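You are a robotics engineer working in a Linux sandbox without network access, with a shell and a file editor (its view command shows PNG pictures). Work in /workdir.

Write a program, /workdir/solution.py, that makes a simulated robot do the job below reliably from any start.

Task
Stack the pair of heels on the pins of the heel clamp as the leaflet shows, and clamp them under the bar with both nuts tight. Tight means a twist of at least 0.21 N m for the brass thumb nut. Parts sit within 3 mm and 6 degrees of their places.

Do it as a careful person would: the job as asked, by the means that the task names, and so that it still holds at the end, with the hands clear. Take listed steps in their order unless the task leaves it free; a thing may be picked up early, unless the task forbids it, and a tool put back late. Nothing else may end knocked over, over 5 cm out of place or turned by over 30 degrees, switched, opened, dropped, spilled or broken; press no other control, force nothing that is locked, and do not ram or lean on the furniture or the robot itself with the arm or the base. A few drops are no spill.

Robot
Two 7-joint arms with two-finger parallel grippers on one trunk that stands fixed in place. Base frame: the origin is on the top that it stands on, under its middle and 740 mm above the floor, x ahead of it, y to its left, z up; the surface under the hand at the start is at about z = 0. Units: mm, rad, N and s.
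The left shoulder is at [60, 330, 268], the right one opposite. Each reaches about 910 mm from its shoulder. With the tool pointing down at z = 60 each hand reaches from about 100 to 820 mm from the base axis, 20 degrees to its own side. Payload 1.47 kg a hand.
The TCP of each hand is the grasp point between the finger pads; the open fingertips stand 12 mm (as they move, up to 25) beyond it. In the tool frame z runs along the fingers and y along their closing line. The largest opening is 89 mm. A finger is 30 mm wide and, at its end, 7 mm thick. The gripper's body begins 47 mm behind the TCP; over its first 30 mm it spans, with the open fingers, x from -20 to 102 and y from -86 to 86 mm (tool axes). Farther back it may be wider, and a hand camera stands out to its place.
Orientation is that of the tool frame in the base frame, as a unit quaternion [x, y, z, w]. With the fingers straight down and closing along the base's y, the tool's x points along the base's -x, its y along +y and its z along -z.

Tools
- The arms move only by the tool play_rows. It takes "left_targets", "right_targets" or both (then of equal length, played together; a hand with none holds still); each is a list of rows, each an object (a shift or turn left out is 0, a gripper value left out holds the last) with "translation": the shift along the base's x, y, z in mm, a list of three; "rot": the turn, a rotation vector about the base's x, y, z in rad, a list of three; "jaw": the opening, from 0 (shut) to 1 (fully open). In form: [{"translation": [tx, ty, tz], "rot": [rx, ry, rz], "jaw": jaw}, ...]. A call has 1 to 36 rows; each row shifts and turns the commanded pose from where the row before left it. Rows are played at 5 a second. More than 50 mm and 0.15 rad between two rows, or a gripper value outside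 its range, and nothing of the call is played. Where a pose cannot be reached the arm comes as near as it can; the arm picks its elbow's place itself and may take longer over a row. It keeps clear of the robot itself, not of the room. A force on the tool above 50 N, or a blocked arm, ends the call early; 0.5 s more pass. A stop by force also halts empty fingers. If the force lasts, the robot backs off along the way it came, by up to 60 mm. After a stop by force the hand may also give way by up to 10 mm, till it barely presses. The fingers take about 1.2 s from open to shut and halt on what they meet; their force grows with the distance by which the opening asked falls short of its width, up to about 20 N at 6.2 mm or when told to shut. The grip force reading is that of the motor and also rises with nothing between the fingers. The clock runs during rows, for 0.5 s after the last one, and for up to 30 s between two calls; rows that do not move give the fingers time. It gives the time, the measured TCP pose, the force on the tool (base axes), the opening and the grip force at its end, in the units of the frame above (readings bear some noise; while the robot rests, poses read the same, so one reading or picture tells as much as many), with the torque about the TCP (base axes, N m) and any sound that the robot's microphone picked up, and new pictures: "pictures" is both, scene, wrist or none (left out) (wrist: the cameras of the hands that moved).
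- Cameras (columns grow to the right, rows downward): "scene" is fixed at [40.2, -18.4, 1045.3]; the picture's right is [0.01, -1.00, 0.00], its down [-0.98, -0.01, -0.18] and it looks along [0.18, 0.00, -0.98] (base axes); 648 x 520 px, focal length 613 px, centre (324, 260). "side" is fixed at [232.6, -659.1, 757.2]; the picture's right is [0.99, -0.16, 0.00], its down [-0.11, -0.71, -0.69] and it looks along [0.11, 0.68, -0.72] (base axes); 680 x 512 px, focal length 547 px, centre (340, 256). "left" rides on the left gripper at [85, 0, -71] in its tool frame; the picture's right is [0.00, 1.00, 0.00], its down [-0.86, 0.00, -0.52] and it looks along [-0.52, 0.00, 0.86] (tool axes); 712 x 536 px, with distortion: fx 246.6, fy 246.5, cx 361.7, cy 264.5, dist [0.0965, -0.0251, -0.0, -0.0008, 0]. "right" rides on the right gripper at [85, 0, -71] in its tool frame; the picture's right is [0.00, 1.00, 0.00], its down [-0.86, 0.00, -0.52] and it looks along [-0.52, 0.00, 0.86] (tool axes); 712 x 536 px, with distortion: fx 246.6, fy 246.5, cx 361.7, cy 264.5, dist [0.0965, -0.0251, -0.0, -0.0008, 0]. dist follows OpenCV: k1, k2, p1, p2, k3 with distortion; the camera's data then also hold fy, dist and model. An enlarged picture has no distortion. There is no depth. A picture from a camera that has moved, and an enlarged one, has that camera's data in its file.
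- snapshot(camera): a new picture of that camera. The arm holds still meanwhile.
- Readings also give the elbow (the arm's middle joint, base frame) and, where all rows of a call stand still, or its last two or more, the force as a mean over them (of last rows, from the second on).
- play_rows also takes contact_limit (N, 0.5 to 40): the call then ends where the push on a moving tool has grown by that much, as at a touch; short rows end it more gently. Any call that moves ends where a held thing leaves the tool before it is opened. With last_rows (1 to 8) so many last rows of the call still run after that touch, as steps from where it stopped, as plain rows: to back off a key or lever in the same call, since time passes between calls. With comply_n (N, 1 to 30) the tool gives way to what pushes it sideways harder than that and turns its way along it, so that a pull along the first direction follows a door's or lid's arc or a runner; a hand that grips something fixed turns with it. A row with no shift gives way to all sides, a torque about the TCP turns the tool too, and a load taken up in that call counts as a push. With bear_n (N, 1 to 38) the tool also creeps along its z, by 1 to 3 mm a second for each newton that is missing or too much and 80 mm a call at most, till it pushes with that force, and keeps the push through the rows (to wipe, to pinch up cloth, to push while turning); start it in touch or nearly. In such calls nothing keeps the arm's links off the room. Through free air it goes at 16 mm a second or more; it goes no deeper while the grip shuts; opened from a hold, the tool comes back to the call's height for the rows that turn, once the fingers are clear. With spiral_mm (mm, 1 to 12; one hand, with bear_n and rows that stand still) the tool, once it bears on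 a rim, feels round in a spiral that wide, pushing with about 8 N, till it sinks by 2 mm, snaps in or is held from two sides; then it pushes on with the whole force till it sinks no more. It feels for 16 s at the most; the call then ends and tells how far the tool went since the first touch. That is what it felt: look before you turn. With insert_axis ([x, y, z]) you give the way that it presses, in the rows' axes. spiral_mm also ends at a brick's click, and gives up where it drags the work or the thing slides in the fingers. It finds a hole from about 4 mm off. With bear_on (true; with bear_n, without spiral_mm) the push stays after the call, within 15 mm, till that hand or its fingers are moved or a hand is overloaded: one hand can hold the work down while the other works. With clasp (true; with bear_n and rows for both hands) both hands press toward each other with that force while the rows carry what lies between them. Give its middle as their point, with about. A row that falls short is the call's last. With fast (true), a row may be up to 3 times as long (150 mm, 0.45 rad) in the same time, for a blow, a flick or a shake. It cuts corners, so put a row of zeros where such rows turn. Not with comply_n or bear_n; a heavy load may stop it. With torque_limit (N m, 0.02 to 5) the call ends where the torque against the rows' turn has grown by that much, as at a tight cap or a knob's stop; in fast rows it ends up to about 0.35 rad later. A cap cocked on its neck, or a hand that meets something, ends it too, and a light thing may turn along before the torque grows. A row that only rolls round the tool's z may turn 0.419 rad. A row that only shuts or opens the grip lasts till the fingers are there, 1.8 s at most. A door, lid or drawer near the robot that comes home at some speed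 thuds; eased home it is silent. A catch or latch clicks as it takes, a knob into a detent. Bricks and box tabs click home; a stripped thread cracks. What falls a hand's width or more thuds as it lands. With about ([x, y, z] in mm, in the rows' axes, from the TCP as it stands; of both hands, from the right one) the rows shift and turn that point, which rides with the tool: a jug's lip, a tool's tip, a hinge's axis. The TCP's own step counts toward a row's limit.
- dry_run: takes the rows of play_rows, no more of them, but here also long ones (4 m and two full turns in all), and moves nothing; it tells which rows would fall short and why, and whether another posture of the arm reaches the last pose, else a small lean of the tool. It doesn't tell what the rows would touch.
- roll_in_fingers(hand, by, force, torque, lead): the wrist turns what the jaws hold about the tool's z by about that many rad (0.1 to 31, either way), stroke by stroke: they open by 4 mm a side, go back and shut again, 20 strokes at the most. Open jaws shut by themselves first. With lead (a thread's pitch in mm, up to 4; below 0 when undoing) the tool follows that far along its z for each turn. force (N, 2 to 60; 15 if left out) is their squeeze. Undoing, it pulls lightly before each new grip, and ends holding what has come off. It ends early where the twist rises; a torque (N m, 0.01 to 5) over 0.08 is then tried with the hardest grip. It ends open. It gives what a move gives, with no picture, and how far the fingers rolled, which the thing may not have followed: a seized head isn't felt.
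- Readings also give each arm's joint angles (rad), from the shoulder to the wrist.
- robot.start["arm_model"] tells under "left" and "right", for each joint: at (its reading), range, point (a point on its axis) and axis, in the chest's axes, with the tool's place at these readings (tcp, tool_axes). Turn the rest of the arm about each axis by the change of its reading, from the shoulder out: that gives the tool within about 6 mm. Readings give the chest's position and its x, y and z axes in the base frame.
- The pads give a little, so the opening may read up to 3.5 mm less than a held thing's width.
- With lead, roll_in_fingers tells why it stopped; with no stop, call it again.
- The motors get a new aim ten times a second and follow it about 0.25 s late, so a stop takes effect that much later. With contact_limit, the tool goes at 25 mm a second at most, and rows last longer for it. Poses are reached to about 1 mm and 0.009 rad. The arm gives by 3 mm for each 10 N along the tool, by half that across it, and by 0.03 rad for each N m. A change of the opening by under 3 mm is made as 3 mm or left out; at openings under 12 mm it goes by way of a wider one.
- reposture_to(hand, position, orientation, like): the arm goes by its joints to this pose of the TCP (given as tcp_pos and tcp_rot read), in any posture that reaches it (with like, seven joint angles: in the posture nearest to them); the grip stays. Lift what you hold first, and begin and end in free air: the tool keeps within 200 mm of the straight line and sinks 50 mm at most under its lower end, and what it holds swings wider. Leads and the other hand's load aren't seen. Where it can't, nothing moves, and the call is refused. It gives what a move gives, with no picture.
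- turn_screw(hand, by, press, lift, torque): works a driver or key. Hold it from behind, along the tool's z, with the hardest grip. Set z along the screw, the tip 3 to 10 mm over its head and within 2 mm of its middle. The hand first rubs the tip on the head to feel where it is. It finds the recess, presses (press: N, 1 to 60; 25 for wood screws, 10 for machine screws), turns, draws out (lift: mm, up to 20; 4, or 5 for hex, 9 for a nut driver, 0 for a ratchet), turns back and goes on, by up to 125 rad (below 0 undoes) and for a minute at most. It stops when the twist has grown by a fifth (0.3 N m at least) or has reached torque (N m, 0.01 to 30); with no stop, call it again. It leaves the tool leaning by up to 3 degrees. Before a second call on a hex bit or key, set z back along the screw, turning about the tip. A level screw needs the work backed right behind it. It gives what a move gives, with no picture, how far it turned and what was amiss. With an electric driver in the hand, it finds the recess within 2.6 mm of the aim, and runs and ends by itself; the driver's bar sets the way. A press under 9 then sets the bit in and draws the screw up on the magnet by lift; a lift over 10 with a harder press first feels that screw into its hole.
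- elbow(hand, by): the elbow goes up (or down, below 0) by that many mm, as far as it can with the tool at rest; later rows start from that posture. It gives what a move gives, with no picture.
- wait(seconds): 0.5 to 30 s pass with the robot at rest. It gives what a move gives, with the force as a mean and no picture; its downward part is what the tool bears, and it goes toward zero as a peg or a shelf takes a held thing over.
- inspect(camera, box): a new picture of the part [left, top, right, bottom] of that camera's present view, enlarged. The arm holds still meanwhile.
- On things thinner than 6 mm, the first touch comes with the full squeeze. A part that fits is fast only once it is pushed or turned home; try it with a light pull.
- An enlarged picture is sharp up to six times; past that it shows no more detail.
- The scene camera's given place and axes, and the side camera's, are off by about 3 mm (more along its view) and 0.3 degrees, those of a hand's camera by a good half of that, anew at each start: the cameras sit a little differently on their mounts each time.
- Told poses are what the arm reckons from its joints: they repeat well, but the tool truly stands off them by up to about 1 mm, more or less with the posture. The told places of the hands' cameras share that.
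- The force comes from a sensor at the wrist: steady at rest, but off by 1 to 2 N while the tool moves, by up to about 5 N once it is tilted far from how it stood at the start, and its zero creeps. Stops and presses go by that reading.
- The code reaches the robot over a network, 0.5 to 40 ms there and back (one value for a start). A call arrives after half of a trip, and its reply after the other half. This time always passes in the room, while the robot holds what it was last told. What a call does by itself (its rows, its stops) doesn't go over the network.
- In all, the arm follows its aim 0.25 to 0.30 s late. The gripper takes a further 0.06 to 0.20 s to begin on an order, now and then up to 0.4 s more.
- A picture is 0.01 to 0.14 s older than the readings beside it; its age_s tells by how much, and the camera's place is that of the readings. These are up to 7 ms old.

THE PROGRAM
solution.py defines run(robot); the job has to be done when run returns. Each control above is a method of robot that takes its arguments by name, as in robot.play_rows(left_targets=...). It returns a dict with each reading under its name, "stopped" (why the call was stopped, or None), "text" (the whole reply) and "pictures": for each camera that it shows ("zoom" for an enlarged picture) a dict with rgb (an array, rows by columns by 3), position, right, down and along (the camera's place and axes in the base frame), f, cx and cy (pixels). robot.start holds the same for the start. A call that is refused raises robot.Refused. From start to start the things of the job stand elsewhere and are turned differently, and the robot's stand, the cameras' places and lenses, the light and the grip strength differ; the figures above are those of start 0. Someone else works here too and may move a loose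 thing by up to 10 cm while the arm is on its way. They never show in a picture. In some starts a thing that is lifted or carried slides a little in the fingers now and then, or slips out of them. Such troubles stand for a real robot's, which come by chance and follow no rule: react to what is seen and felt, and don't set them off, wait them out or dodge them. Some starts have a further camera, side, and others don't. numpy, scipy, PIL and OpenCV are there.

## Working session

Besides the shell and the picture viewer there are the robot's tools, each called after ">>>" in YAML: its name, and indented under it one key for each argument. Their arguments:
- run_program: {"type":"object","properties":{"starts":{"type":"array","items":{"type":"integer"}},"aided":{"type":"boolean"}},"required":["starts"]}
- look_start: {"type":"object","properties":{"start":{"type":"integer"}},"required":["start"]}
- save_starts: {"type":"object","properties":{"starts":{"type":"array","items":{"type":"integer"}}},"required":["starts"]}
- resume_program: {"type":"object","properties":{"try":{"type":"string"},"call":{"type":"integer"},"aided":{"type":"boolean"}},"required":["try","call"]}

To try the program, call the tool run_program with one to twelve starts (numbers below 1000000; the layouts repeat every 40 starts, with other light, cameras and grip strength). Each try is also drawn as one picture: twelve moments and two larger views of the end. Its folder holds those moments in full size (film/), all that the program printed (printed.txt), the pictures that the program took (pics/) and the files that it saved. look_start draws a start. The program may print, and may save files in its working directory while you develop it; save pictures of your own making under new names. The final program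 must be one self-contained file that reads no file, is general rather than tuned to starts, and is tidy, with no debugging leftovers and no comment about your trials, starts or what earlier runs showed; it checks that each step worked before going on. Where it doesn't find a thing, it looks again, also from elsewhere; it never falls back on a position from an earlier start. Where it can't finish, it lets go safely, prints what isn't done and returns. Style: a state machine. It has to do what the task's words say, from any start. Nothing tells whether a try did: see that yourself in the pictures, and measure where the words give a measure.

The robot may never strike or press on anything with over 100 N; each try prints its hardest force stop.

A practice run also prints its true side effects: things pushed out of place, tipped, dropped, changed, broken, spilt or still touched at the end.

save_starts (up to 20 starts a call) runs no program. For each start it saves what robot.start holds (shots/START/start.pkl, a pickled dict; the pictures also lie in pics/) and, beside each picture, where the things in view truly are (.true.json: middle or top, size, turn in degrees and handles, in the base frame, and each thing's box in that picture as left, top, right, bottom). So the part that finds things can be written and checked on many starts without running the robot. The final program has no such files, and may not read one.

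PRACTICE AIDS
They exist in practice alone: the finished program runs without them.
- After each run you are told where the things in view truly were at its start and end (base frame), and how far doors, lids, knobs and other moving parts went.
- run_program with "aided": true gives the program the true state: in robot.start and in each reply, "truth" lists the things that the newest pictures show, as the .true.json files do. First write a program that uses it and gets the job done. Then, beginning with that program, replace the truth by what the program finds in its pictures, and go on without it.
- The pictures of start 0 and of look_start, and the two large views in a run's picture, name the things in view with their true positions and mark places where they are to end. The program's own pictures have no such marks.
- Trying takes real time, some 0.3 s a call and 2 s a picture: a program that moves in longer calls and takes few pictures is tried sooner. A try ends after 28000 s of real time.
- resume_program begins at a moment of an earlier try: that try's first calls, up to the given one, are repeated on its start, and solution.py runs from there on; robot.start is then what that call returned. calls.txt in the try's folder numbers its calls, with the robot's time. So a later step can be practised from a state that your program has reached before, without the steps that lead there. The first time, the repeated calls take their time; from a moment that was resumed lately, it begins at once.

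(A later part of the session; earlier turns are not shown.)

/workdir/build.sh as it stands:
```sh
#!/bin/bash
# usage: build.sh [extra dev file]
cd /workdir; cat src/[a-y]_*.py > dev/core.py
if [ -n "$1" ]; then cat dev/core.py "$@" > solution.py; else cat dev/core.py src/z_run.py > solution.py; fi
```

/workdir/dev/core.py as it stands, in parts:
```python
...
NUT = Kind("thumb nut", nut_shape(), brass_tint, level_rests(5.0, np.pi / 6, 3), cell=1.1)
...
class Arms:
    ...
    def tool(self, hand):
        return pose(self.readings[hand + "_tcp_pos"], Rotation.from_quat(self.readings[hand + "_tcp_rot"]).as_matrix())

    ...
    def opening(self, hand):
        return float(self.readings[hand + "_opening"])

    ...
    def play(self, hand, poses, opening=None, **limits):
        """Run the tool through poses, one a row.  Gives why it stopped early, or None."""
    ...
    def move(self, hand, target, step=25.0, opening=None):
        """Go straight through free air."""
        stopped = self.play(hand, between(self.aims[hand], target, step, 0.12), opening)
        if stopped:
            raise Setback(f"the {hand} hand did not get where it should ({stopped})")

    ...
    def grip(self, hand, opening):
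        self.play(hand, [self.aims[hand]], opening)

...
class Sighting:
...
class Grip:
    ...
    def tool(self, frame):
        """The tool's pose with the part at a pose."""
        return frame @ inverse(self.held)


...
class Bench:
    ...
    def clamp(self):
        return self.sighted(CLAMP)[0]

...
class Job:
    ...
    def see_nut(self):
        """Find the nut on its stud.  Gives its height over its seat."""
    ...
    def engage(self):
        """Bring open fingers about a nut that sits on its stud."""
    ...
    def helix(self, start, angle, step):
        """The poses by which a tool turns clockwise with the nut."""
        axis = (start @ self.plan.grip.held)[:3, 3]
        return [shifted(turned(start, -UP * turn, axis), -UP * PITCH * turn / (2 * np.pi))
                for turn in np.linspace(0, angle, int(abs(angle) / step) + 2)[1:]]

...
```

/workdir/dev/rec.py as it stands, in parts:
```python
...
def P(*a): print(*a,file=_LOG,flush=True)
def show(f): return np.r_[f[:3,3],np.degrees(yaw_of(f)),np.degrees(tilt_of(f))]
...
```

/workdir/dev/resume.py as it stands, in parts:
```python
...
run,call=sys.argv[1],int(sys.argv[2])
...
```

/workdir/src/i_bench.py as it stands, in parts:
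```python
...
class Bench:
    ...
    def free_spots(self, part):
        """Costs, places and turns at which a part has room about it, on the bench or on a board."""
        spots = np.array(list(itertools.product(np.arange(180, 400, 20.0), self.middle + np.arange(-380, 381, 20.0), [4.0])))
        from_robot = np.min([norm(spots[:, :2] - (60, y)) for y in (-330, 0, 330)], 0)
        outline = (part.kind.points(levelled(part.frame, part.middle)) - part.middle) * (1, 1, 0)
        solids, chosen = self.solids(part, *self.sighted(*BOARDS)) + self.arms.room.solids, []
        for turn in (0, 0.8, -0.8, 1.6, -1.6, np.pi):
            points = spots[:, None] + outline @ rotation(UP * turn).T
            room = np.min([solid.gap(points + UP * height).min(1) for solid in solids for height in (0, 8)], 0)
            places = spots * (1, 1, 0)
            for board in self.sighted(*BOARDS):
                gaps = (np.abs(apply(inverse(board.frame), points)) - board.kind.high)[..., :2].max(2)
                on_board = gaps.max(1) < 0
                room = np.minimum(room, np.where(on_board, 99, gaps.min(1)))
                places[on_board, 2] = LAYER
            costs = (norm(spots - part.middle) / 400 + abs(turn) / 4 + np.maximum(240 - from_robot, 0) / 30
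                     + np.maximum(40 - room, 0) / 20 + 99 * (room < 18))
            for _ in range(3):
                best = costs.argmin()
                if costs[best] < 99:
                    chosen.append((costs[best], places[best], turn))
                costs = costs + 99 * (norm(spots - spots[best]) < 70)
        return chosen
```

>>> run_program:
  starts: [8,9,13,19,22,23,31,38]

```text
start 8: the program ran to its end; ended at 102 s after 47 calls; force stops 0; side effects: none; picture: runs/025_start8/film.png
truly, at the start (base frame, mm): heel clamp middle [200.0, -179.0, 32.0], turned -171.0 degrees; wide heel lift middle [166.0, -32.0, 12.0], turned -69.0 degrees; wide heel lift middle [382.0, 56.0, 12.0], turned -87.0 degrees; medium heel lift middle [381.0, -36.0, 12.0], turned -95.0 degrees; medium heel lift middle [293.0, 56.0, 12.0], turned -98.0 degrees; narrow heel lift middle [292.0, -36.0, 12.0], turned -87.0 degrees; narrow heel lift middle [200.0, 74.0, 12.0], turned 142.0 degrees; rubber heel tip middle [149.0, -415.0, 9.0], turned 160.0 degrees; rubber heel tip middle [274.0, -416.0, 12.0], turned -89.0 degrees; clamp bar middle [196.0, -526.0, 13.0], turned -3.0 degrees; brass thumb nut middle [343.0, -397.0, 12.0], turned -122.0 degrees; brass thumb nut middle [269.0, -472.0, 17.0], turned -81.0 degrees; heel leaflet middle [550.0, -255.0, 133.0], turned -90.0 degrees; lift board middle [293.0, 10.0, 4.0], turned -90.0 degrees; yellow cloth middle [357.0, -729.0, 16.0], its own corners [[312.0, -733.0, 19.0], [338.0, -844.0, 1.0], [311.0, -681.0, 11.0], [391.0, -658.0, 5.0]], 23% lying open
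truly, at the end (base frame, mm): heel clamp middle [200.0, -179.0, 32.0], turned -171.0 degrees; wide heel lift middle [166.0, -32.0, 12.0], turned -69.0 degrees; wide heel lift middle [382.0, 56.0, 12.0], turned -87.0 degrees; medium heel lift middle [381.0, -36.0, 12.0], turned -95.0 degrees; medium heel lift middle [293.0, 56.0, 12.0], turned -98.0 degrees; narrow heel lift middle [292.0, -36.0, 12.0], turned -87.0 degrees; narrow heel lift middle [200.0, 74.0, 12.0], turned 142.0 degrees; rubber heel tip middle [149.0, -415.0, 9.0], turned 160.0 degrees; rubber heel tip middle [274.0, -416.0, 12.0], turned -89.0 degrees; clamp bar middle [196.0, -526.0, 13.0], turned -3.0 degrees; brass thumb nut middle [360.0, -433.0, 17.0], turned -115.0 degrees; brass thumb nut middle [269.0, -472.0, 17.0], turned -81.0 degrees; clamp parts board middle [293.0, -480.0, 4.0], turned -90.0 degrees; heel leaflet middle [550.0, -255.0, 133.0], turned -90.0 degrees
nuts [([269.0, -473.0, 18.0], 1), ([360.0, -434.0, 17.0], 0)] 1

start 9: the program ran to its end; ended at 124 s after 51 calls; force stops 0; side effects: none; picture: runs/025_start9/film.png
truly, at the start (base frame, mm): heel clamp middle [294.0, -311.0, 32.0], turned -2.0 degrees; wide heel lift middle [237.0, -191.0, 4.0], turned -123.0 degrees; wide heel lift middle [426.0, 33.0, 10.0], turned -64.0 degrees; medium heel lift middle [384.0, -89.0, 12.0], turned -94.0 degrees; medium heel lift middle [271.0, 33.0, 12.0], turned -138.0 degrees; narrow heel lift middle [295.0, -90.0, 12.0], turned -86.0 degrees; narrow heel lift middle [166.0, -7.0, 11.0], turned 69.0 degrees; rubber heel tip middle [154.0, -419.0, 4.0], turned -60.0 degrees; rubber heel tip middle [265.0, -514.0, 12.0], turned 19.0 degrees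; clamp bar middle [167.0, -598.0, 13.0], turned -10.0 degrees; brass thumb nut middle [444.0, -592.0, 14.0], turned 99.0 degrees; brass thumb nut middle [410.0, -541.0, 17.0], turned 172.0 degrees; clamp parts board middle [293.0, -530.0, 4.0], turned -90.0 degrees; lift board middle [295.0, -44.0, 4.0], turned -89.0 degrees; heel leaflet middle [545.0, -297.0, 133.0], turned -90.0 degrees
truly, at the end (base frame, mm): heel clamp middle [294.0, -311.0, 32.0], turned -2.0 degrees; wide heel lift middle [237.0, -191.0, 4.0], turned -123.0 degrees; wide heel lift middle [426.0, 33.0, 10.0], turned -64.0 degrees; medium heel lift middle [384.0, -89.0, 12.0], turned -94.0 degrees; medium heel lift middle [271.0, 33.0, 12.0], turned -138.0 degrees; narrow heel lift middle [295.0, -90.0, 12.0], turned -86.0 degrees; narrow heel lift middle [166.0, -7.0, 11.0], turned 69.0 degrees; rubber heel tip middle [154.0, -419.0, 4.0], turned -60.0 degrees; rubber heel tip middle [265.0, -514.0, 12.0], turned 19.0 degrees; clamp bar middle [167.0, -598.0, 13.0], turned -10.0 degrees; brass thumb nut middle [332.0, -577.0, 17.0], turned 31.0 degrees; brass thumb nut middle [410.0, -541.0, 17.0], turned 172.0 degrees; clamp parts board middle [293.0, -530.0, 4.0], turned -90.0 degrees; yellow cloth middle [356.0, -779.0, 16.0], its own corners [[312.0, -783.0, 19.0], [338.0, -894.0, 1.0], [311.0, -731.0, 11.0], [391.0, -708.0, 5.0]], 23% lying open; heel leaflet middle [545.0, -297.0, 133.0], turned -90.0 degrees
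nuts [([410.0, -541.0, 17.0], 5), ([331.0, -577.0, 16.0], 1)] 1

start 13: the program ran to its end; ended at 126 s after 50 calls; force stops 0; side effects: none; picture: runs/025_start13/film.png
truly, at the start (base frame, mm): heel clamp middle [222.0, -299.0, 32.0], turned 68.0 degrees; wide heel lift middle [184.0, -111.0, 12.0], turned -63.0 degrees; wide heel lift middle [379.0, 38.0, 12.0], turned 113.0 degrees; medium heel lift middle [402.0, -99.0, 12.0], turned -167.0 degrees; medium heel lift middle [293.0, 6.0, 12.0], turned -98.0 degrees; narrow heel lift middle [292.0, -86.0, 12.0], turned -87.0 degrees; narrow heel lift middle [198.0, 24.0, 12.0], turned -8.0 degrees; rubber heel tip middle [102.0, -480.0, 4.0], turned 115.0 degrees; rubber heel tip middle [271.0, -493.0, 12.0], turned -95.0 degrees; clamp bar middle [242.0, -603.0, 13.0], turned 8.0 degrees; brass thumb nut middle [341.0, -493.0, 17.0], turned -90.0 degrees; brass thumb nut middle [445.0, -600.0, 14.0], turned -88.0 degrees; lift board middle [293.0, -40.0, 4.0], turned -90.0 degrees; clamp parts board middle [293.0, -530.0, 4.0], turned -90.0 degrees; heel leaflet middle [543.0, -290.0, 133.0], turned -90.0 degrees; yellow cloth middle [356.0, -779.0, 16.0], its own corners [[312.0, -783.0, 19.0], [338.0, -894.0, 1.0], [311.0, -731.0, 11.0], [391.0, -708.0, 5.0]], 23% lying open
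truly, at the end (base frame, mm): heel clamp middle [222.0, -299.0, 32.0], turned 68.0 degrees; wide heel lift middle [184.0, -111.0, 12.0], turned -63.0 degrees; wide heel lift middle [379.0, 38.0, 12.0], turned 113.0 degrees; medium heel lift middle [402.0, -99.0, 12.0], turned -167.0 degrees; medium heel lift middle [293.0, 6.0, 12.0], turned -98.0 degrees; narrow heel lift middle [292.0, -86.0, 12.0], turned -87.0 degrees; narrow heel lift middle [198.0, 24.0, 12.0], turned -8.0 degrees; rubber heel tip middle [102.0, -480.0, 4.0], turned 115.0 degrees; rubber heel tip middle [271.0, -493.0, 12.0], turned -95.0 degrees; clamp bar middle [242.0, -603.0, 13.0], turned 8.0 degrees; brass thumb nut middle [341.0, -493.0, 17.0], turned -90.0 degrees; brass thumb nut middle [374.0, -665.0, 9.0], turned -115.0 degrees; yellow cloth middle [355.0, -779.0, 15.0], its own corners [[307.0, -786.0, 8.0], [338.0, -895.0, 1.0], [307.0, -725.0, 11.0], [391.0, -710.0, 1.0]], 23% lying open; clamp parts board middle [293.0, -530.0, 4.0], turned -90.0 degrees; heel leaflet middle [543.0, -290.0, 133.0], turned -90.0 degrees
nuts [([341.0, -493.0, 18.0], 0), ([374.0, -666.0, 10.0], 0)] 1

start 19: the program ran to its end; ended at 158 s after 59 calls; force stops 0; side effects: none; picture: runs/025_start19/film.png
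truly, at the start (base frame, mm): heel clamp middle [286.0, -209.0, 32.0], turned -3.0 degrees; wide heel lift middle [221.0, -75.0, 12.0], turned 111.0 degrees; wide heel lift middle [405.0, 37.0, 12.0], turned 118.0 degrees; medium heel lift middle [390.0, -49.0, 12.0], turned -93.0 degrees; medium heel lift middle [300.0, 40.0, 12.0], turned -96.0 degrees; narrow heel lift middle [301.0, -52.0, 12.0], turned -85.0 degrees; narrow heel lift middle [210.0, 38.0, 12.0], turned -81.0 degrees; rubber heel tip middle [95.0, -428.0, 4.0], turned -158.0 degrees; rubber heel tip middle [271.0, -443.0, 12.0], turned -95.0 degrees; clamp bar middle [359.0, -522.0, 13.0], turned 10.0 degrees; brass thumb nut middle [401.0, -384.0, 14.0], turned -7.0 degrees; brass thumb nut middle [401.0, -443.0, 17.0], turned -90.0 degrees; clamp parts board middle [293.0, -480.0, 4.0], turned -90.0 degrees; heel leaflet middle [543.0, -240.0, 133.0], turned -90.0 degrees; lift board middle [301.0, -6.0, 4.0], turned -88.0 degrees; yellow cloth middle [357.0, -729.0, 16.0], its own corners [[312.0, -733.0, 19.0], [338.0, -844.0, 1.0], [311.0, -681.0, 11.0], [391.0, -658.0, 5.0]], 23% lying open
truly, at the end (base frame, mm): heel clamp middle [286.0, -209.0, 32.0], turned -3.0 degrees; wide heel lift middle [221.0, -75.0, 12.0], turned 111.0 degrees; wide heel lift middle [405.0, 37.0, 12.0], turned 118.0 degrees; medium heel lift middle [390.0, -49.0, 12.0], turned -93.0 degrees; medium heel lift middle [300.0, 40.0, 12.0], turned -96.0 degrees; narrow heel lift middle [301.0, -52.0, 12.0], turned -85.0 degrees; narrow heel lift middle [210.0, 38.0, 12.0], turned -81.0 degrees; rubber heel tip middle [95.0, -428.0, 4.0], turned -158.0 degrees; rubber heel tip middle [271.0, -443.0, 12.0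], turned -95.0 degrees; clamp bar middle [359.0, -522.0, 13.0], turned 10.0 degrees; brass thumb nut middle [379.0, -345.0, 9.0], turned 13.0 degrees; brass thumb nut middle [401.0, -443.0, 17.0], turned -90.0 degrees; clamp parts board middle [293.0, -480.0, 4.0], turned -90.0 degrees; heel leaflet middle [543.0, -240.0, 133.0], turned -90.0 degrees; lift board middle [301.0, -6.0, 4.0], turned -88.0 degrees; yellow cloth middle [357.0, -729.0, 16.0], its own corners [[312.0, -733.0, 19.0], [338.0, -844.0, 1.0], [311.0, -681.0, 11.0], [391.0, -658.0, 5.0]], 23% lying open
Setback: something is in the fingers' way at the thumb nut.
nuts [([400.0, -443.0, 17.0], 0), ([379.0, -344.0, 10.0], 1)] 2

start 22: the program ran to its end; ended at 120 s after 50 calls; force stops 0; side effects: none; picture: runs/025_start22/film.png
truly, at the start (base frame, mm): heel clamp middle [201.0, 3.0, 32.0], turned 55.0 degrees; wide heel lift middle [193.0, 192.0, 12.0], turned -6.0 degrees; wide heel lift middle [377.0, 314.0, 12.0], turned -85.0 degrees; medium heel lift middle [374.0, 211.0, 12.0], turned 124.0 degrees; medium heel lift middle [288.0, 311.0, 12.0], turned -96.0 degrees; narrow heel lift middle [289.0, 220.0, 12.0], turned -85.0 degrees; narrow heel lift middle [198.0, 310.0, 12.0], turned -81.0 degrees; rubber heel tip middle [185.0, -217.0, 12.0], turned 151.0 degrees; rubber heel tip middle [271.0, -193.0, 12.0], turned -95.0 degrees; clamp bar middle [293.0, -275.0, 13.0], turned 0.0 degrees; brass thumb nut middle [390.0, -161.0, 17.0], turned 117.0 degrees; brass thumb nut middle [432.0, -229.0, 12.0], turned 155.0 degrees; heel leaflet middle [545.0, 24.0, 133.0], turned -90.0 degrees; lift board middle [289.0, 266.0, 4.0], turned -88.0 degrees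; clamp parts board middle [293.0, -230.0, 4.0], turned -90.0 degrees
truly, at the end (base frame, mm): heel clamp middle [201.0, 3.0, 32.0], turned 55.0 degrees; wide heel lift middle [193.0, 192.0, 12.0], turned -6.0 degrees; wide heel lift middle [377.0, 314.0, 12.0], turned -85.0 degrees; medium heel lift middle [374.0, 211.0, 12.0], turned 124.0 degrees; medium heel lift middle [288.0, 311.0, 12.0], turned -96.0 degrees; narrow heel lift middle [289.0, 220.0, 12.0], turned -85.0 degrees; narrow heel lift middle [198.0, 310.0, 12.0], turned -81.0 degrees; rubber heel tip middle [185.0, -217.0, 12.0], turned 151.0 degrees; rubber heel tip middle [271.0, -193.0, 12.0], turned -95.0 degrees; clamp bar middle [293.0, -275.0, 13.0], turned 0.0 degrees; brass thumb nut middle [390.0, -161.0, 17.0], turned 117.0 degrees; brass thumb nut middle [379.0, -95.0, 9.0], turned 165.0 degrees; clamp parts board middle [293.0, -230.0, 4.0], turned -90.0 degrees; heel leaflet middle [545.0, 24.0, 133.0], turned -90.0 degrees; lift board middle [289.0, 266.0, 4.0], turned -88.0 degrees; yellow cloth middle [356.0, -479.0, 16.0], its own corners [[312.0, -483.0, 19.0], [338.0, -594.0, 1.0], [311.0, -431.0, 11.0], [391.0, -408.0, 5.0]], 23% lying open
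nuts [([391.0, -162.0, 19.0], 0), ([379.0, -95.0, 10.0], 1)] 1

start 23: the program ran to its end; ended at 112 s after 44 calls; force stops 0; side effects: none; picture: runs/025_start23/film.png
truly, at the start (base frame, mm): heel clamp middle [214.0, 81.0, 32.0], turned 173.0 degrees; wide heel lift middle [207.0, 214.0, 12.0], turned -83.0 degrees; wide heel lift middle [412.0, 299.0, 12.0], turned 17.0 degrees; medium heel lift middle [381.0, 214.0, 12.0], turned -95.0 degrees; medium heel lift middle [315.0, 342.0, 12.0], turned -1.0 degrees; narrow heel lift middle [292.0, 214.0, 12.0], turned -87.0 degrees; narrow heel lift middle [222.0, 297.0, 12.0], turned 102.0 degrees; rubber heel tip middle [114.0, -202.0, 4.0], turned 66.0 degrees; rubber heel tip middle [262.0, -233.0, 12.0], turned 18.0 degrees; clamp bar middle [298.0, -290.0, 13.0], turned 3.0 degrees; brass thumb nut middle [395.0, -232.0, 17.0], turned 142.0 degrees; brass thumb nut middle [409.0, -156.0, 12.0], turned 161.0 degrees; heel leaflet middle [543.0, 10.0, 133.0], turned -90.0 degrees; lift board middle [293.0, 260.0, 4.0], turned -90.0 degrees
truly, at the end (base frame, mm): heel clamp middle [214.0, 81.0, 32.0], turned 173.0 degrees; wide heel lift middle [207.0, 214.0, 12.0], turned -83.0 degrees; wide heel lift middle [412.0, 299.0, 12.0], turned 17.0 degrees; medium heel lift middle [381.0, 214.0, 12.0], turned -95.0 degrees; medium heel lift middle [315.0, 342.0, 12.0], turned -1.0 degrees; narrow heel lift middle [292.0, 214.0, 12.0], turned -87.0 degrees; narrow heel lift middle [222.0, 297.0, 12.0], turned 102.0 degrees; rubber heel tip middle [114.0, -202.0, 4.0], turned 66.0 degrees; rubber heel tip middle [262.0, -233.0, 12.0], turned 18.0 degrees; clamp bar middle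 [298.0, -290.0, 13.0], turned 3.0 degrees; brass thumb nut middle [395.0, -232.0, 17.0], turned 142.0 degrees; brass thumb nut middle [381.0, -105.0, 9.0], turned 147.0 degrees; clamp parts board middle [296.0, -246.0, 4.0], turned -87.0 degrees; heel leaflet middle [543.0, 10.0, 133.0], turned -90.0 degrees; yellow cloth middle [356.0, -479.0, 16.0], its own corners [[312.0, -483.0, 19.0], [338.0, -594.0, 1.0], [311.0, -431.0, 11.0], [391.0, -408.0, 5.0]], 23% lying open; lift board middle [293.0, 260.0, 4.0], turned -90.0 degrees
nuts [([394.0, -232.0, 17.0], 1), ([381.0, -105.0, 9.0], 2)] 1

start 31: the program ran to its end; ended at 129 s after 46 calls; force stops 0; side effects: none; picture: runs/025_start31/film.png
truly, at the start (base frame, mm): heel clamp middle [274.0, -80.0, 32.0], turned 9.0 degrees; wide heel lift middle [200.0, 133.0, 12.0], turned -82.0 degrees; wide heel lift middle [418.0, 226.0, 10.0], turned -149.0 degrees; medium heel lift middle [375.0, 135.0, 12.0], turned -94.0 degrees; medium heel lift middle [285.0, 226.0, 12.0], turned -97.0 degrees; narrow heel lift middle [285.0, 134.0, 12.0], turned -86.0 degrees; narrow heel lift middle [179.0, 214.0, 12.0], turned -173.0 degrees; rubber heel tip middle [150.0, -231.0, 4.0], turned 95.0 degrees; rubber heel tip middle [248.0, -266.0, 12.0], turned 130.0 degrees; clamp bar middle [250.0, -400.0, 13.0], turned -177.0 degrees; brass thumb nut middle [347.0, -321.0, 17.0], turned 99.0 degrees; brass thumb nut middle [324.0, -240.0, 14.0], turned -3.0 degrees; heel leaflet middle [543.0, -90.0, 133.0], turned -90.0 degrees; lift board middle [286.0, 180.0, 4.0], turned -89.0 degrees; clamp parts board middle [293.0, -330.0, 4.0], turned -90.0 degrees
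truly, at the end (base frame, mm): heel clamp middle [274.0, -80.0, 32.0], turned 9.0 degrees; wide heel lift middle [200.0, 133.0, 12.0], turned -82.0 degrees; wide heel lift middle [418.0, 226.0, 10.0], turned -149.0 degrees; medium heel lift middle [375.0, 135.0, 12.0], turned -94.0 degrees; medium heel lift middle [285.0, 226.0, 12.0], turned -97.0 degrees; narrow heel lift middle [285.0, 134.0, 12.0], turned -86.0 degrees; narrow heel lift middle [179.0, 214.0, 12.0], turned -173.0 degrees; rubber heel tip middle [150.0, -231.0, 4.0], turned 95.0 degrees; rubber heel tip middle [248.0, -266.0, 12.0], turned 130.0 degrees; clamp bar middle [250.0, -400.0, 13.0], turned -177.0 degrees; brass thumb nut middle [347.0, -321.0, 17.0], turned 99.0 degrees; brass thumb nut middle [319.0, -194.0, 9.0], turned 18.0 degrees; clamp parts board middle [293.0, -330.0, 4.0], turned -90.0 degrees; heel leaflet middle [543.0, -90.0, 133.0], turned -90.0 degrees; lift board middle [286.0, 180.0, 4.0], turned -89.0 degrees; yellow cloth middle [356.0, -579.0, 16.0], its own corners [[312.0, -583.0, 19.0], [338.0, -694.0, 1.0], [311.0, -531.0, 11.0], [391.0, -508.0, 5.0]], 23% lying open
nuts [([347.0, -322.0, 18.0], 1), ([320.0, -194.0, 10.0], 0)] 1

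start 38: the program ran to its end; ended at 97 s after 44 calls; force stops 0; side effects: none; picture: runs/025_start38/film.png
truly, at the start (base frame, mm): heel clamp middle [261.0, -302.0, 32.0], turned -88.0 degrees; wide heel lift middle [147.0, -164.0, 4.0], turned 63.0 degrees; wide heel lift middle [413.0, 26.0, 12.0], turned -30.0 degrees; medium heel lift middle [378.0, -101.0, 12.0], turned 34.0 degrees; medium heel lift middle [193.0, -50.0, 12.0], turned 171.0 degrees; narrow heel lift middle [298.0, -8.0, 12.0], turned -160.0 degrees; narrow heel lift middle [211.0, 40.0, 12.0], turned -91.0 degrees; rubber heel tip middle [143.0, -463.0, 8.0], turned -92.0 degrees; rubber heel tip middle [271.0, -493.0, 12.0], turned -95.0 degrees; clamp bar middle [349.0, -602.0, 13.0], turned 20.0 degrees; brass thumb nut middle [343.0, -461.0, 17.0], turned 174.0 degrees; brass thumb nut middle [155.0, -572.0, 12.0], turned -124.0 degrees; heel leaflet middle [549.0, -251.0, 133.0], turned -90.0 degrees; lift board middle [293.0, -40.0, 4.0], turned -90.0 degrees; yellow cloth middle [356.0, -779.0, 16.0], its own corners [[312.0, -783.0, 19.0], [338.0, -894.0, 1.0], [311.0, -731.0, 11.0], [391.0, -708.0, 5.0]], 23% lying open
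truly, at the end (base frame, mm): heel clamp middle [261.0, -302.0, 32.0], turned -88.0 degrees; wide heel lift middle [147.0, -164.0, 4.0], turned 63.0 degrees; wide heel lift middle [413.0, 26.0, 12.0], turned -30.0 degrees; medium heel lift middle [378.0, -101.0, 12.0], turned 34.0 degrees; medium heel lift middle [193.0, -50.0, 12.0], turned 171.0 degrees; narrow heel lift middle [298.0, -8.0, 12.0], turned -160.0 degrees; narrow heel lift middle [211.0, 40.0, 12.0], turned -91.0 degrees; rubber heel tip middle [143.0, -463.0, 8.0], turned -92.0 degrees; rubber heel tip middle [271.0, -493.0, 12.0], turned -95.0 degrees; clamp bar middle [349.0, -602.0, 13.0], turned 20.0 degrees; brass thumb nut middle [343.0, -461.0, 17.0], turned 174.0 degrees; brass thumb nut middle [199.0, -570.0, 17.0], turned -132.0 degrees; clamp parts board middle [293.0, -530.0, 4.0], turned -90.0 degrees; yellow cloth middle [356.0, -779.0, 16.0], its own corners [[312.0, -783.0, 19.0], [338.0, -894.0, 1.0], [311.0, -731.0, 11.0], [391.0, -708.0, 5.0]], 23% lying open
nuts [([344.0, -461.0, 18.0], 0), ([199.0, -570.0, 16.0], 7)] 1
```

```bash
cd /workdir && for s in 19 13; do echo "#### $s"; sed -n '/== choose/,$p' runs/025_start$s/log.txt | grep -v "repo" | cut -c1-230; done
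```

```text
#### 19
== choose [('thumb nut', [400.0, -443.0, 9.0, -0.0, 0.0]), ('thumb nut', [400.0, -392.0, 15.0, 76.0, 90.0])]
== examine c28 t53.9 cpu71 thumb nut right grip1.2 cost7.0 ASIDE
   c31 t89.7 play r n1 d[0. 0. 0.] r[0. 0. 0.] jaw43  -> [381.2, -338.1, 123.4] F[0.6, -0.6, -0.3] T[0.06, 0.1, -0.03] o42.4 g0.0 
   fit thumb nut v[26] [ 400.03 -392.04   14.49   75.89   90.03] sup0.88 seen1.00 moved[ 0.36  0.32 -0.18] 0.2
   fit thumb nut v[26] [ 400.03 -392.04   14.49   75.89   90.03] sup0.88 seen1.00 moved[-0.  0.  0.] 0.0
   c33 t94.4 play r n3 d[ 10.79 -21.66 -56.98] r[-0.  -0.2 -0.1]  -> [392.3, -359.4, 65.9] F[0.0, -0.5, -0.2] T[0.04, 0.02, 0.0] o42.4 g0.1 
   fit thumb nut v[27] [ 399.86 -391.67   14.15   75.75   89.96] sup0.85 seen1.00 moved[-0.17  0.37 -0.34] 0.2
   fit thumb nut v[27] [ 399.86 -391.68   14.16   75.74   90.  ] sup0.85 seen1.00 moved[-0.   -0.01  0.01] 0.0
== grasp c34 t94.4 cpu77 thumb nut 
   c35 t98.2 play r n1 d[ 0.62 -1.11 -3.97] r[ 0.   0.  -0.2]  -> [392.7, -360.2, 62.6] F[0.5, -0.5, 0.2] T[0.06, 0.11, -0.02] o42.4 g0.0 
   c36 t101.6 play r n12 d[  5.61 -12.44 -31.14] r[ 0. -0. -0.] {'contact_limit': 5.0} -> [399.2, -371.7, 32.9] F[-0.3, -1.1, 1.4] T[0.09, 0.05, 0.02] o42.9 g0.4 stopped in row 12 (right hand): the force on the tool changed by as 
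!! Setback something is in the fingers' way at the thumb nut
== recover c36 t101.6 cpu77 thumb nut 
   c37 t103.7 play r n8 d[ 0.    0.   93.35] r[0. 0. 0.]  -> [398.1, -371.5, 126.3] F[0.5, -0.2, -0.2] T[0.0, 0.07, -0.03] o42.9 g0.1 
== choose [('thumb nut', [400.0, -443.0, 9.0, -0.0, 0.0]), ('thumb nut', [400.0, -392.0, 14.0, 76.0, 90.0])]
== examine c37 t103.7 cpu96 thumb nut right grip1.6 cost7.5 ASIDE
   c40 t125.6 play r n1 d[0. 0. 0.] r[0. 0. 0.] jaw43  -> [379.2, -348.9, 126.3] F[0.2, -0.4, 0.1] T[0.06, 0.05, 0.0] o42.4 g0.0 
   fit thumb nut v[28] [ 399.76 -392.14   14.14   76.01   89.91] sup0.86 seen1.00 moved[-0.1  -0.47 -0.02] 0.2
   fit thumb nut v[28] [ 399.76 -392.14   14.14   76.01   89.91] sup0.85 seen1.00 moved[ 0.  0. -0.] 0.0
   c42 t130.2 play r n3 d[ 11.9  -14.08 -59.1 ] r[0.  0.3 0.1]  -> [391.7, -363.1, 67.7] F[0.3, -0.4, -0.2] T[0.04, 0.05, 0.01] o42.4 g0.0 
   fit thumb nut v[29] [ 399.93 -391.63   14.35   76.02   90.12] sup0.82 seen1.00 moved[0.18 0.52 0.2 ] 0.2
   fit thumb nut v[29] [ 399.94 -391.63   14.34   75.97   90.12] sup0.82 seen1.00 moved[ 0. -0. -0.] 0.1
== grasp c43 t130.2 cpu103 thumb nut 
   c44 t134.1 play r n1 d[ 0.97 -0.18 -3.73] r[-0.2  0.  -0. ]  -> [392.6, -362.8, 64.3] F[0.5, -0.4, 0.1] T[0.05, 0.09, 0.01] o42.4 g0.1 
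   c45 t137.1 play r n12 d[  6.37  -7.61 -32.52] r[0. 0. 0.] {'contact_limit': 5.0} -> [398.3, -370.9, 31.7] F[-0.1, -1.0, 1.0] T[0.09, 0.04, 0.03] o42.9 g0.0 
   c46 t138.4 play r n1 d[0. 0. 0.] r[0. 0. 0.] jaw0  -> [398.2, -370.9, 31.8] F[0.6, -0.7, 0.4] T[0.08, 0.04, 0.02] o29.6 g25.2 
   c47 t139.2 play r n1 d[ 0.  0. 10.] r[0. 0. 0.]  -> [398.0, -370.6, 41.2] F[0.2, -0.5, -0.7] T[0.07, 0.04, 0.01] o29.1 g25.3 
   c48 t141.5 play r n8 d[-17.11  20.45  87.38] r[0. 0. 0.]  -> [381.3, -349.9, 128.2] F[0.1, -0.4, -1.2] T[0.04, 0.04, 0.0] o29.1 g24.7 
== carry c48 t141.5 cpu103 thumb nut 
== set_down c51 t147.7 cpu105 thumb nut 
   fit thumb nut v[30] [ 378.7  -343.46  102.97   75.13   28.15] sup0.87 seen0.90 moved[ 0.16  0.43 -0.96] 1.0
   c53 t151.8 play r n17 d[  0.14   0.07 -80.1 ] r[-0.1  0.  -0.1] {'contact_limit': 6.0} -> [376.7, -348.8, 48.9] F[-0.3, 0.0, -0.4] T[-0.03, -0.07, 0.01] o29.1 g24.7 
   c54 t154.3 play r n9 d[  0.   0. -21.] r[ 0. -0.  0.] {'contact_limit': 4.0} -> [377.1, -349.1, 31.6] F[-0.3, 0.1, 0.5] T[-0.06, -0.08, 0.01] o29.1 g25.0 stopped in row 9 (right hand): the force on the tool changed by as much a
   c55 t155.5 play r n1 d[0. 0. 0.] r[0. 0. 0.] jaw37  -> [377.1, -349.0, 31.6] F[-0.1, 0.2, 0.0] T[-0.05, -0.06, 0.02] o36.4 g0.0 
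   c56 t157.6 play r n8 d[ 0.    0.   88.19] r[0. 0. 0.]  -> [376.7, -349.0, 119.5] F[-0.3, 0.2, 0.2] T[-0.06, -0.08, -0.02] o36.4 g0.1 
== check c56 t157.6 cpu105 thumb nut 
   fit thumb nut v[31] [ 378.69 -344.53    1.11   12.76    0.48] sup0.95 seen1.00 moved[-1.75 -4.94 -2.54] 62.3
   fit thumb nut v[31] [ 378.74 -344.51    1.11   12.76    0.63] sup0.95 seen1.00 moved[ 0.05  0.02 -0.  ] 0.2
== choose [('thumb nut', [400.0, -443.0, 9.0, -0.0, 0.0]), ('thumb nut', [379.0, -345.0, 1.0, 73.0, 1.0])]
#### 13
== choose [('thumb nut', [341.0, -493.0, 9.0, -0.0, 0.0]), ('thumb nut', [436.0, -600.0, 14.0, -7.0, 90.0])]
== examine c27 t51.7 cpu73 thumb nut right grip0.0 cost8.6 ASIDE
   c32 t95.4 play r n1 d[0. 0. 0.] r[0. 0. 0.] jaw43  -> [447.5, -599.6, 133.1] F[-0.1, 0.0, -0.4] T[-0.01, 0.0, -0.01] o42.9 g0.0 
   fit thumb nut v[26] [ 436.49 -600.28   15.     -6.08   90.06] sup0.85 seen1.00 moved[ 0.28 -0.62  1.1 ] 0.7
   fit thumb nut v[26] [ 436.49 -600.28   15.     -6.08   90.06] sup0.85 seen1.00 moved[0. 0. 0.] 0.0
   c34 t99.6 play r n3 d[  0.66  -1.68 -61.19] r[ 0.5  0.1 -0.3]  -> [448.6, -601.6, 71.3] F[0.2, 0.1, -0.5] T[-0.01, 0.05, -0.02] o42.9 g0.1 
   fit thumb nut v[27] [ 436.38 -600.16   14.35   -6.32   89.9 ] sup0.76 seen1.00 moved[-0.12  0.12 -0.65] 0.3
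   fit thumb nut v[27] [ 436.38 -600.16   14.36   -6.33   89.91] sup0.76 seen1.00 moved[ 0.01 -0.    0.01] 0.0
== grasp c35 t99.6 cpu79 thumb nut 
   c36 t102.7 play r n1 d[-0.26  0.07 -4.61] r[ 0.  -0.2 -0.3]  -> [447.6, -600.6, 66.7] F[0.3, -0.5, -0.3] T[0.09, 0.03, -0.01] o42.9 g0.0 
   c37 t105.6 play r n12 d[ -0.01   0.41 -34.  ] r[ 0. -0. -0.] {'contact_limit': 5.0} -> [447.8, -601.3, 32.6] F[0.1, -0.1, 0.1] T[0.03, 0.02, 0.0] o42.9 g0.0 
   c38 t107.0 play r n1 d[0. 0. 0.] r[0. 0. 0.] jaw0  -> [447.6, -601.1, 33.3] F[-0.1, -0.2, -0.1] T[0.04, 0.0, -0.01] o27.7 g27.4 
   c39 t107.8 play r n1 d[ 0.  0. 10.] r[0. 0. 0.]  -> [448.2, -600.7, 42.9] F[-0.4, -0.4, -0.8] T[0.06, -0.07, -0.01] o27.7 g27.6 
   c40 t109.9 play r n8 d[ 0.03 -1.05 87.41] r[ 0. -0.  0.]  -> [447.5, -601.7, 130.4] F[0.0, -0.3, -0.7] T[0.04, 0.0, -0.01] o27.7 g28.1 
== carry c40 t109.9 cpu79 thumb nut 
== set_down c43 t116.0 cpu81 thumb nut 
   fit thumb nut v[28] [ 375.25 -665.17  108.15  -51.82   48.46] sup0.94 seen0.72 moved[ 0.04 -0.05  0.52] 0.5
   c45 t120.1 play r n17 d[  0.11  -0.54 -81.13] r[ 0.2 -0.2  0. ] {'contact_limit': 6.0} -> [372.8, -663.5, 48.1] F[0.8, -0.7, -0.9] T[0.07, 0.09, -0.02] o27.7 g28.1 
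   c46 t122.7 play r n9 d[  0.   0. -21.] r[0. 0. 0.] {'contact_limit': 4.0} -> [373.0, -663.5, 31.3] F[0.6, -0.7, 1.0] T[0.07, 0.08, 0.01] o27.7 g28.5 stopped in row 9 (right hand): the force on the tool changed by as much as was
   c47 t123.7 play r n1 d[0. 0. 0.] r[0. 0. 0.] jaw37  -> [372.7, -662.8, 31.1] F[0.5, -1.1, 0.1] T[0.11, 0.07, 0.02] o36.9 g0.0 
   c48 t126.0 play r n8 d[ 0.    0.   89.78] r[0. 0. 0.]  -> [372.2, -662.9, 120.4] F[0.7, -0.6, -0.3] T[0.05, 0.07, -0.01] o36.9 g0.1 
== check c48 t126.0 cpu81 thumb nut 
   fit thumb nut v[29] [ 373.92 -665.67    1.54    5.13    0.39] sup0.95 seen0.84 moved[-6.5   4.88 -5.81] 56.7
   fit thumb nut v[29] [ 373.89 -665.73    1.53    5.14    0.19] sup0.95 seen0.84 moved[-0.03 -0.06 -0.02] 0.2
== choose [('thumb nut', [341.0, -493.0, 9.0, -0.0, 0.0]), ('thumb nut', [374.0, -666.0, 2.0, -55.0, 0.0])]
```

```bash
cd /workdir && sed -i 's/np.arange(-380, 381, 20.0)/np.arange(-320, 321, 20.0)/' src/i_bench.py && cat dev/resume.py && grep -n "== engage\|== tighten\|== finish\|== choose" runs/023_start130/log.txt | tail -12; cat runs/023_start130/printed.txt; ls runs/023_start130/s*finish*; grep -A12 "== tighten" runs/023_start130/log.txt | cut -c1-170
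```

```text
# usage: resume.py RUN CALL [script]  -> builds solution.py that restores the Job saved at that call
import sys,glob,base64,subprocess
run,call=sys.argv[1],int(sys.argv[2])
f=sorted(glob.glob(f'/workdir/runs/{run}/s{call:04d}_*.pkl'),key=lambda p:__import__('os').path.getmtime(p))[-1];state=f.split(f's{call:04d}_')[1][:-4]
body=open(sys.argv[3]).read() if len(sys.argv)>3 else f"def main(job): job.run(job.{state})\n"
open('/tmp/res.py','w').write(f"\n\n{body}\n\ndef run(robot):\n    job=restore(robot,{base64.b64encode(open(f,'rb').read())!r})\n    main(job)\n")
subprocess.run(['/workdir/build.sh','dev/rec.py','/tmp/res.py']);
t=[l for l in open(f'/workdir/runs/{run}/log.txt') if l.startswith(f'== {state} c{call} ')][-1].split()[3][1:]
print(f,state,'calls at that time:',[l.strip() for l in open(f'/workdir/runs/{run}/calls.txt') if l.split()[1]==t])
393:== choose c266 t413.6 cpu109 bar 
394:== choose c266 t413.6 cpu109 bar 
401:== choose c269 t420.4 cpu113 thumb nut 
432:== choose c293 t453.6 cpu122 thumb nut 
433:== engage c293 t453.6 cpu122 thumb nut 
510:== tighten c352 t627.0 cpu133 thumb nut 
525:== choose c366 t641.0 cpu134 thumb nut 
557:== choose c391 t676.6 cpu145 thumb nut 
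558:== engage c391 t676.6 cpu145 thumb nut 
643:== tighten c456 t860.6 cpu156 thumb nut 
658:== choose c470 t874.2 cpu156 thumb nut 
659:== finish c470 t874.2 cpu156 thumb nut 
Setback: the rubber tip did not go down to its seat.
Setback: the bar does not lie as it seemed to.
Setback: the thumb nut does not lie as it seemed to.
A nut is tight, with a twist of 0.31 N m.
A nut is tight, with a twist of 0.29 N m.
The heels are stacked and clamped.
runs/023_start130/s0470_finish.pkl
== tighten c352 t627.0 cpu133 thumb nut 
   c353 t628.0 play r n2 d[-0.    0.   -0.01] r[ 0. -0. -2.]  -> [350.4, -273.4, 83.9] F[1.1, 0.0, -0.2] T[-0.04, 0.11, 0.16] o27.5 g19.4 
   c354 t628.9 play r n2 d[-0.    0.   -0.01] r[-0.  0. -2.]  -> [350.5, -273.4, 83.9] F[0.1, -0.6, -0.1] T[0.02, 0.02, 0.11] o27.5 g20.5 
   c355 t629.9 play r n2 d[-0.    0.   -0.01] r[-0. -0. -2.]  -> [350.6, -273.4, 83.9] F[0.6, -0.7, -0.2] T[-0.03, 0.03, 0.2] o27.5 g19.8 
   c356 t630.8 play r n2 d[ 0.    0.   -0.01] r[ 0.  0. -2.]  -> [350.6, -273.3, 83.9] F[0.2, -0.3, 0.0] T[0.0, 0.0, 0.21] o27.5 g19.4 
   c357 t631.8 play r n2 d[ 0.    0.   -0.01] r[-0. -0. -2.]  -> [350.7, -273.3, 83.9] F[0.0, -0.3, -0.1] T[0.01, 0.02, 0.25] o27.5 g20.0 
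   c358 t632.8 play r n2 d[ 0.    0.   -0.01] r[-0. -0. -2.]  -> [350.7, -273.3, 83.9] F[0.4, -0.2, -0.2] T[0.07, 0.01, 0.25] o27.5 g19.9 
   c359 t633.7 play r n2 d[ 0.    0.   -0.01] r[ 0.  0. -2.]  -> [350.8, -273.3, 83.8] F[0.8, -0.8, -0.1] T[-0.02, 0.04, 0.24] o28.1 g19.7 
   c360 t634.7 play r n2 d[ 0.    0.   -0.01] r[-0. -0. -2.]  -> [350.8, -273.3, 83.8] F[0.8, -0.1, -0.1] T[0.07, 0.09, 0.26] o28.1 g20.1 
   c361 t635.6 play r n2 d[ 0.    0.   -0.01] r[-0. -0. -2.]  -> [351.1, -273.3, 83.9] F[0.8, -0.7, -0.2] T[-0.02, -0.02, 0.33] o28.1 g19.4 
   c362 t636.6 play r n2 d[ 0.    0.   -0.01] r[ 0.  0. -2.]  -> [351.1, -273.5, 83.9] F[1.3, -0.9, -0.1] T[0.0, -0.02, 0.32] o28.4 g19.8 
   c363 t637.5 play r n2 d[ 0.    0.   -0.01] r[-0. -0. -2.]  -> [351.2, -273.4, 83.9] F[0.3, 0.1, 0.0] T[0.02, 0.0, 0.28] o28.4 g19.7 
   c364 t638.5 play r n2 d[ 0.    0.   -0.01] r[-0.  0. -2.]  -> [351.2, -273.6, 83.9] F[2.4, 2.1, -0.2] T[0.05, 0.0, 0.27] o28.8 g19.9 
--
== tighten c456 t860.6 cpu156 thumb nut 
   c457 t861.5 play r n2 d[-0.   -0.   -0.01] r[-0.  0. -2.]  -> [188.2, -141.6, 83.4] F[-0.2, -0.8, -0.4] T[0.05, 0.0, 0.13] o27.5 g20.4 
   c458 t862.5 play r n2 d[-0.   -0.   -0.01] r[ 0. -0. -2.]  -> [188.2, -141.6, 83.4] F[-0.1, -1.2, 0.5] T[0.1, -0.14, 0.18] o27.5 g19.7 
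   c459 t863.5 play r n2 d[-0.   -0.   -0.01] r[ 0.  0. -2.]  -> [188.2, -141.6, 83.4] F[0.3, -1.4, 0.0] T[0.15, -0.15, 0.14] o27.5 g19.9 
   c460 t864.4 play r n2 d[-0.   -0.   -0.01] r[ 0. -0. -2.]  -> [188.3, -141.9, 83.3] F[-0.3, 0.3, -0.4] T[-0.03, 0.0, 0.22] o27.5 g20.0 
   c461 t865.4 play r n2 d[-0.   -0.   -0.01] r[-0.  0. -2.]  -> [188.3, -141.9, 83.3] F[0.4, 0.5, -0.4] T[-0.05, 0.16, 0.12] o27.5 g20.3 
   c462 t866.3 play r n2 d[-0.   -0.   -0.01] r[-0. -0. -2.]  -> [188.3, -141.9, 83.3] F[0.2, -1.1, 0.5] T[0.15, -0.08, 0.19] o27.5 g20.0 
   c463 t867.3 play r n2 d[-0.   -0.   -0.01] r[ 0.  0. -2.]  -> [188.3, -141.9, 83.2] F[0.1, -1.1, -0.1] T[0.09, -0.13, 0.33] o28.1 g19.7 
   c464 t868.2 play r n2 d[-0.   -0.   -0.01] r[-0.  0. -2.]  -> [188.3, -141.9, 83.2] F[0.4, 0.2, -0.2] T[0.0, 0.11, 0.32] o28.1 g20.4 
   c465 t869.2 play r n2 d[-0.   -0.   -0.01] r[-0. -0. -2.]  -> [188.3, -141.9, 83.1] F[0.7, 0.3, -0.4] T[-0.02, 0.17, 0.24] o28.1 g19.5 
   c466 t870.2 play r n2 d[-0.   -0.   -0.01] r[ 0.  0. -2.]  -> [188.3, -141.9, 83.1] F[0.2, -0.4, 0.1] T[0.08, -0.01, 0.29] o28.4 g19.9 
   c467 t871.1 play r n2 d[-0.   -0.   -0.01] r[ 0. -0. -2.]  -> [188.2, -141.7, 83.1] F[-0.2, -0.5, 0.3] T[0.07, -0.08, 0.32] o28.4 g19.9 
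   c468 t872.1 play r n2 d[-0.   -0.   -0.01] r[-0. -0. -2.]  -> [188.1, -141.5, 83.0] F[0.0, 0.1, -0.3] T[0.07, 0.05, 0.28] o28.8 g19.4 
```

```bash
cd /workdir && cat > /tmp/m.py <<'EOF'
def main(job):
    b=job.bench;a=job.arms
    k,seat=b.mounted.pop(-2)
    job.part=Sighting(NUT,b.clamp.frame@seat,1);b.things.append(job.part);job.seat=seat;job.turned=0
    job.engage();h=job.hand
    job.see_nut();P('yaw0',show(job.part.frame))
    a.move(h,job.plan.tool(job.part.frame))
    for i in range(3): a.play(h,[a.aims[h]]*6)
    for i in range(3): a.call('wait',seconds=1.5);P('wait',a.readings[h+'_torque'])
    a.grip(h,0)
    for i in range(12):
        p=job.helix(a.aims[h],0.035,0.02)
        a.play(h,p+[p[-1]]*5)
        if a.opening(h)>28.6:break
    a.grip(h,37);job.see_nut();P('yaw1',show(job.part.frame))
EOF
python3 dev/resume.py 023_start130 470 /tmp/m.py
```

```text
/workdir/runs/023_start130/s0470_finish.pkl finish calls at that time: ['511 874.2 s play_rows']
```

>>> resume_program:
  try: "runs/023_start130"
  call: 511

```text
start 130: the program ran to its end; ended at 911 s after 24 calls; force stops 0; side effects: none; picture: runs/026_start130/film.png
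truly, at the start (base frame, mm): heel clamp middle [270.0, -208.0, 32.0], turned 141.0 degrees; wide heel lift middle [150.0, 26.0, 9.0], turned 95.0 degrees; wide heel lift middle [383.0, 106.0, 12.0], turned -87.0 degrees; medium heel lift middle [394.0, 2.0, 12.0], turned 157.0 degrees; medium heel lift middle [293.0, 106.0, 12.0], turned -98.0 degrees; narrow heel lift middle [313.0, -5.0, 12.0], turned 171.0 degrees; narrow heel lift middle [204.0, 106.0, 12.0], turned -83.0 degrees; rubber heel tip middle [178.0, -393.0, 12.0], turned -67.0 degrees; rubber heel tip middle [278.0, -386.0, 12.0], turned -95.0 degrees; clamp bar middle [325.0, -504.0, 12.0], turned 164.0 degrees; brass thumb nut middle [358.0, -420.0, 17.0], turned 47.0 degrees; brass thumb nut middle [408.0, -386.0, 17.0], turned -90.0 degrees; heel leaflet middle [543.0, -190.0, 133.0], turned -90.0 degrees; clamp parts board middle [301.0, -423.0, 4.0], turned -90.0 degrees; lift board middle [293.0, 60.0, 4.0], turned -90.0 degrees; yellow cloth middle [356.0, -679.0, 16.0], its own corners [[312.0, -683.0, 19.0], [338.0, -794.0, 1.0], [311.0, -631.0, 11.0], [391.0, -608.0, 5.0]], 23% lying open
truly, at the end (base frame, mm): heel clamp middle [269.0, -208.0, 32.0], turned 141.0 degrees; wide heel lift middle [301.0, -239.0, 18.0], turned 141.0 degrees; wide heel lift middle [233.0, -183.0, 18.0], turned 141.0 degrees; medium heel lift middle [234.0, -183.0, 26.0], turned 141.0 degrees; medium heel lift middle [302.0, -238.0, 26.0], turned 141.0 degrees; narrow heel lift middle [303.0, -238.0, 34.0], turned 141.0 degrees; narrow heel lift middle [235.0, -181.0, 34.0], turned 140.0 degrees; rubber heel tip middle [236.0, -180.0, 42.0], turned 140.0 degrees; rubber heel tip middle [304.0,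 -236.0, 42.0], turned 141.0 degrees; clamp bar middle [270.0, -208.0, 51.0], turned -39.0 degrees; brass thumb nut middle [350.0, -275.0, 65.0], turned 153.0 degrees; brass thumb nut middle [188.0, -142.0, 65.0], turned -31.0 degrees; clamp parts board middle [301.0, -423.0, 4.0], turned -90.0 degrees; heel leaflet middle [543.0, -190.0, 133.0], turned -90.0 degrees; lift board middle [293.0, 60.0, 4.0], turned -90.0 degrees; yellow cloth middle [356.0, -679.0, 16.0], its own corners [[312.0, -683.0, 19.0], [338.0, -794.0, 1.0], [311.0, -631.0, 11.0], [391.0, -608.0, 5.0]], 23% lying open
```

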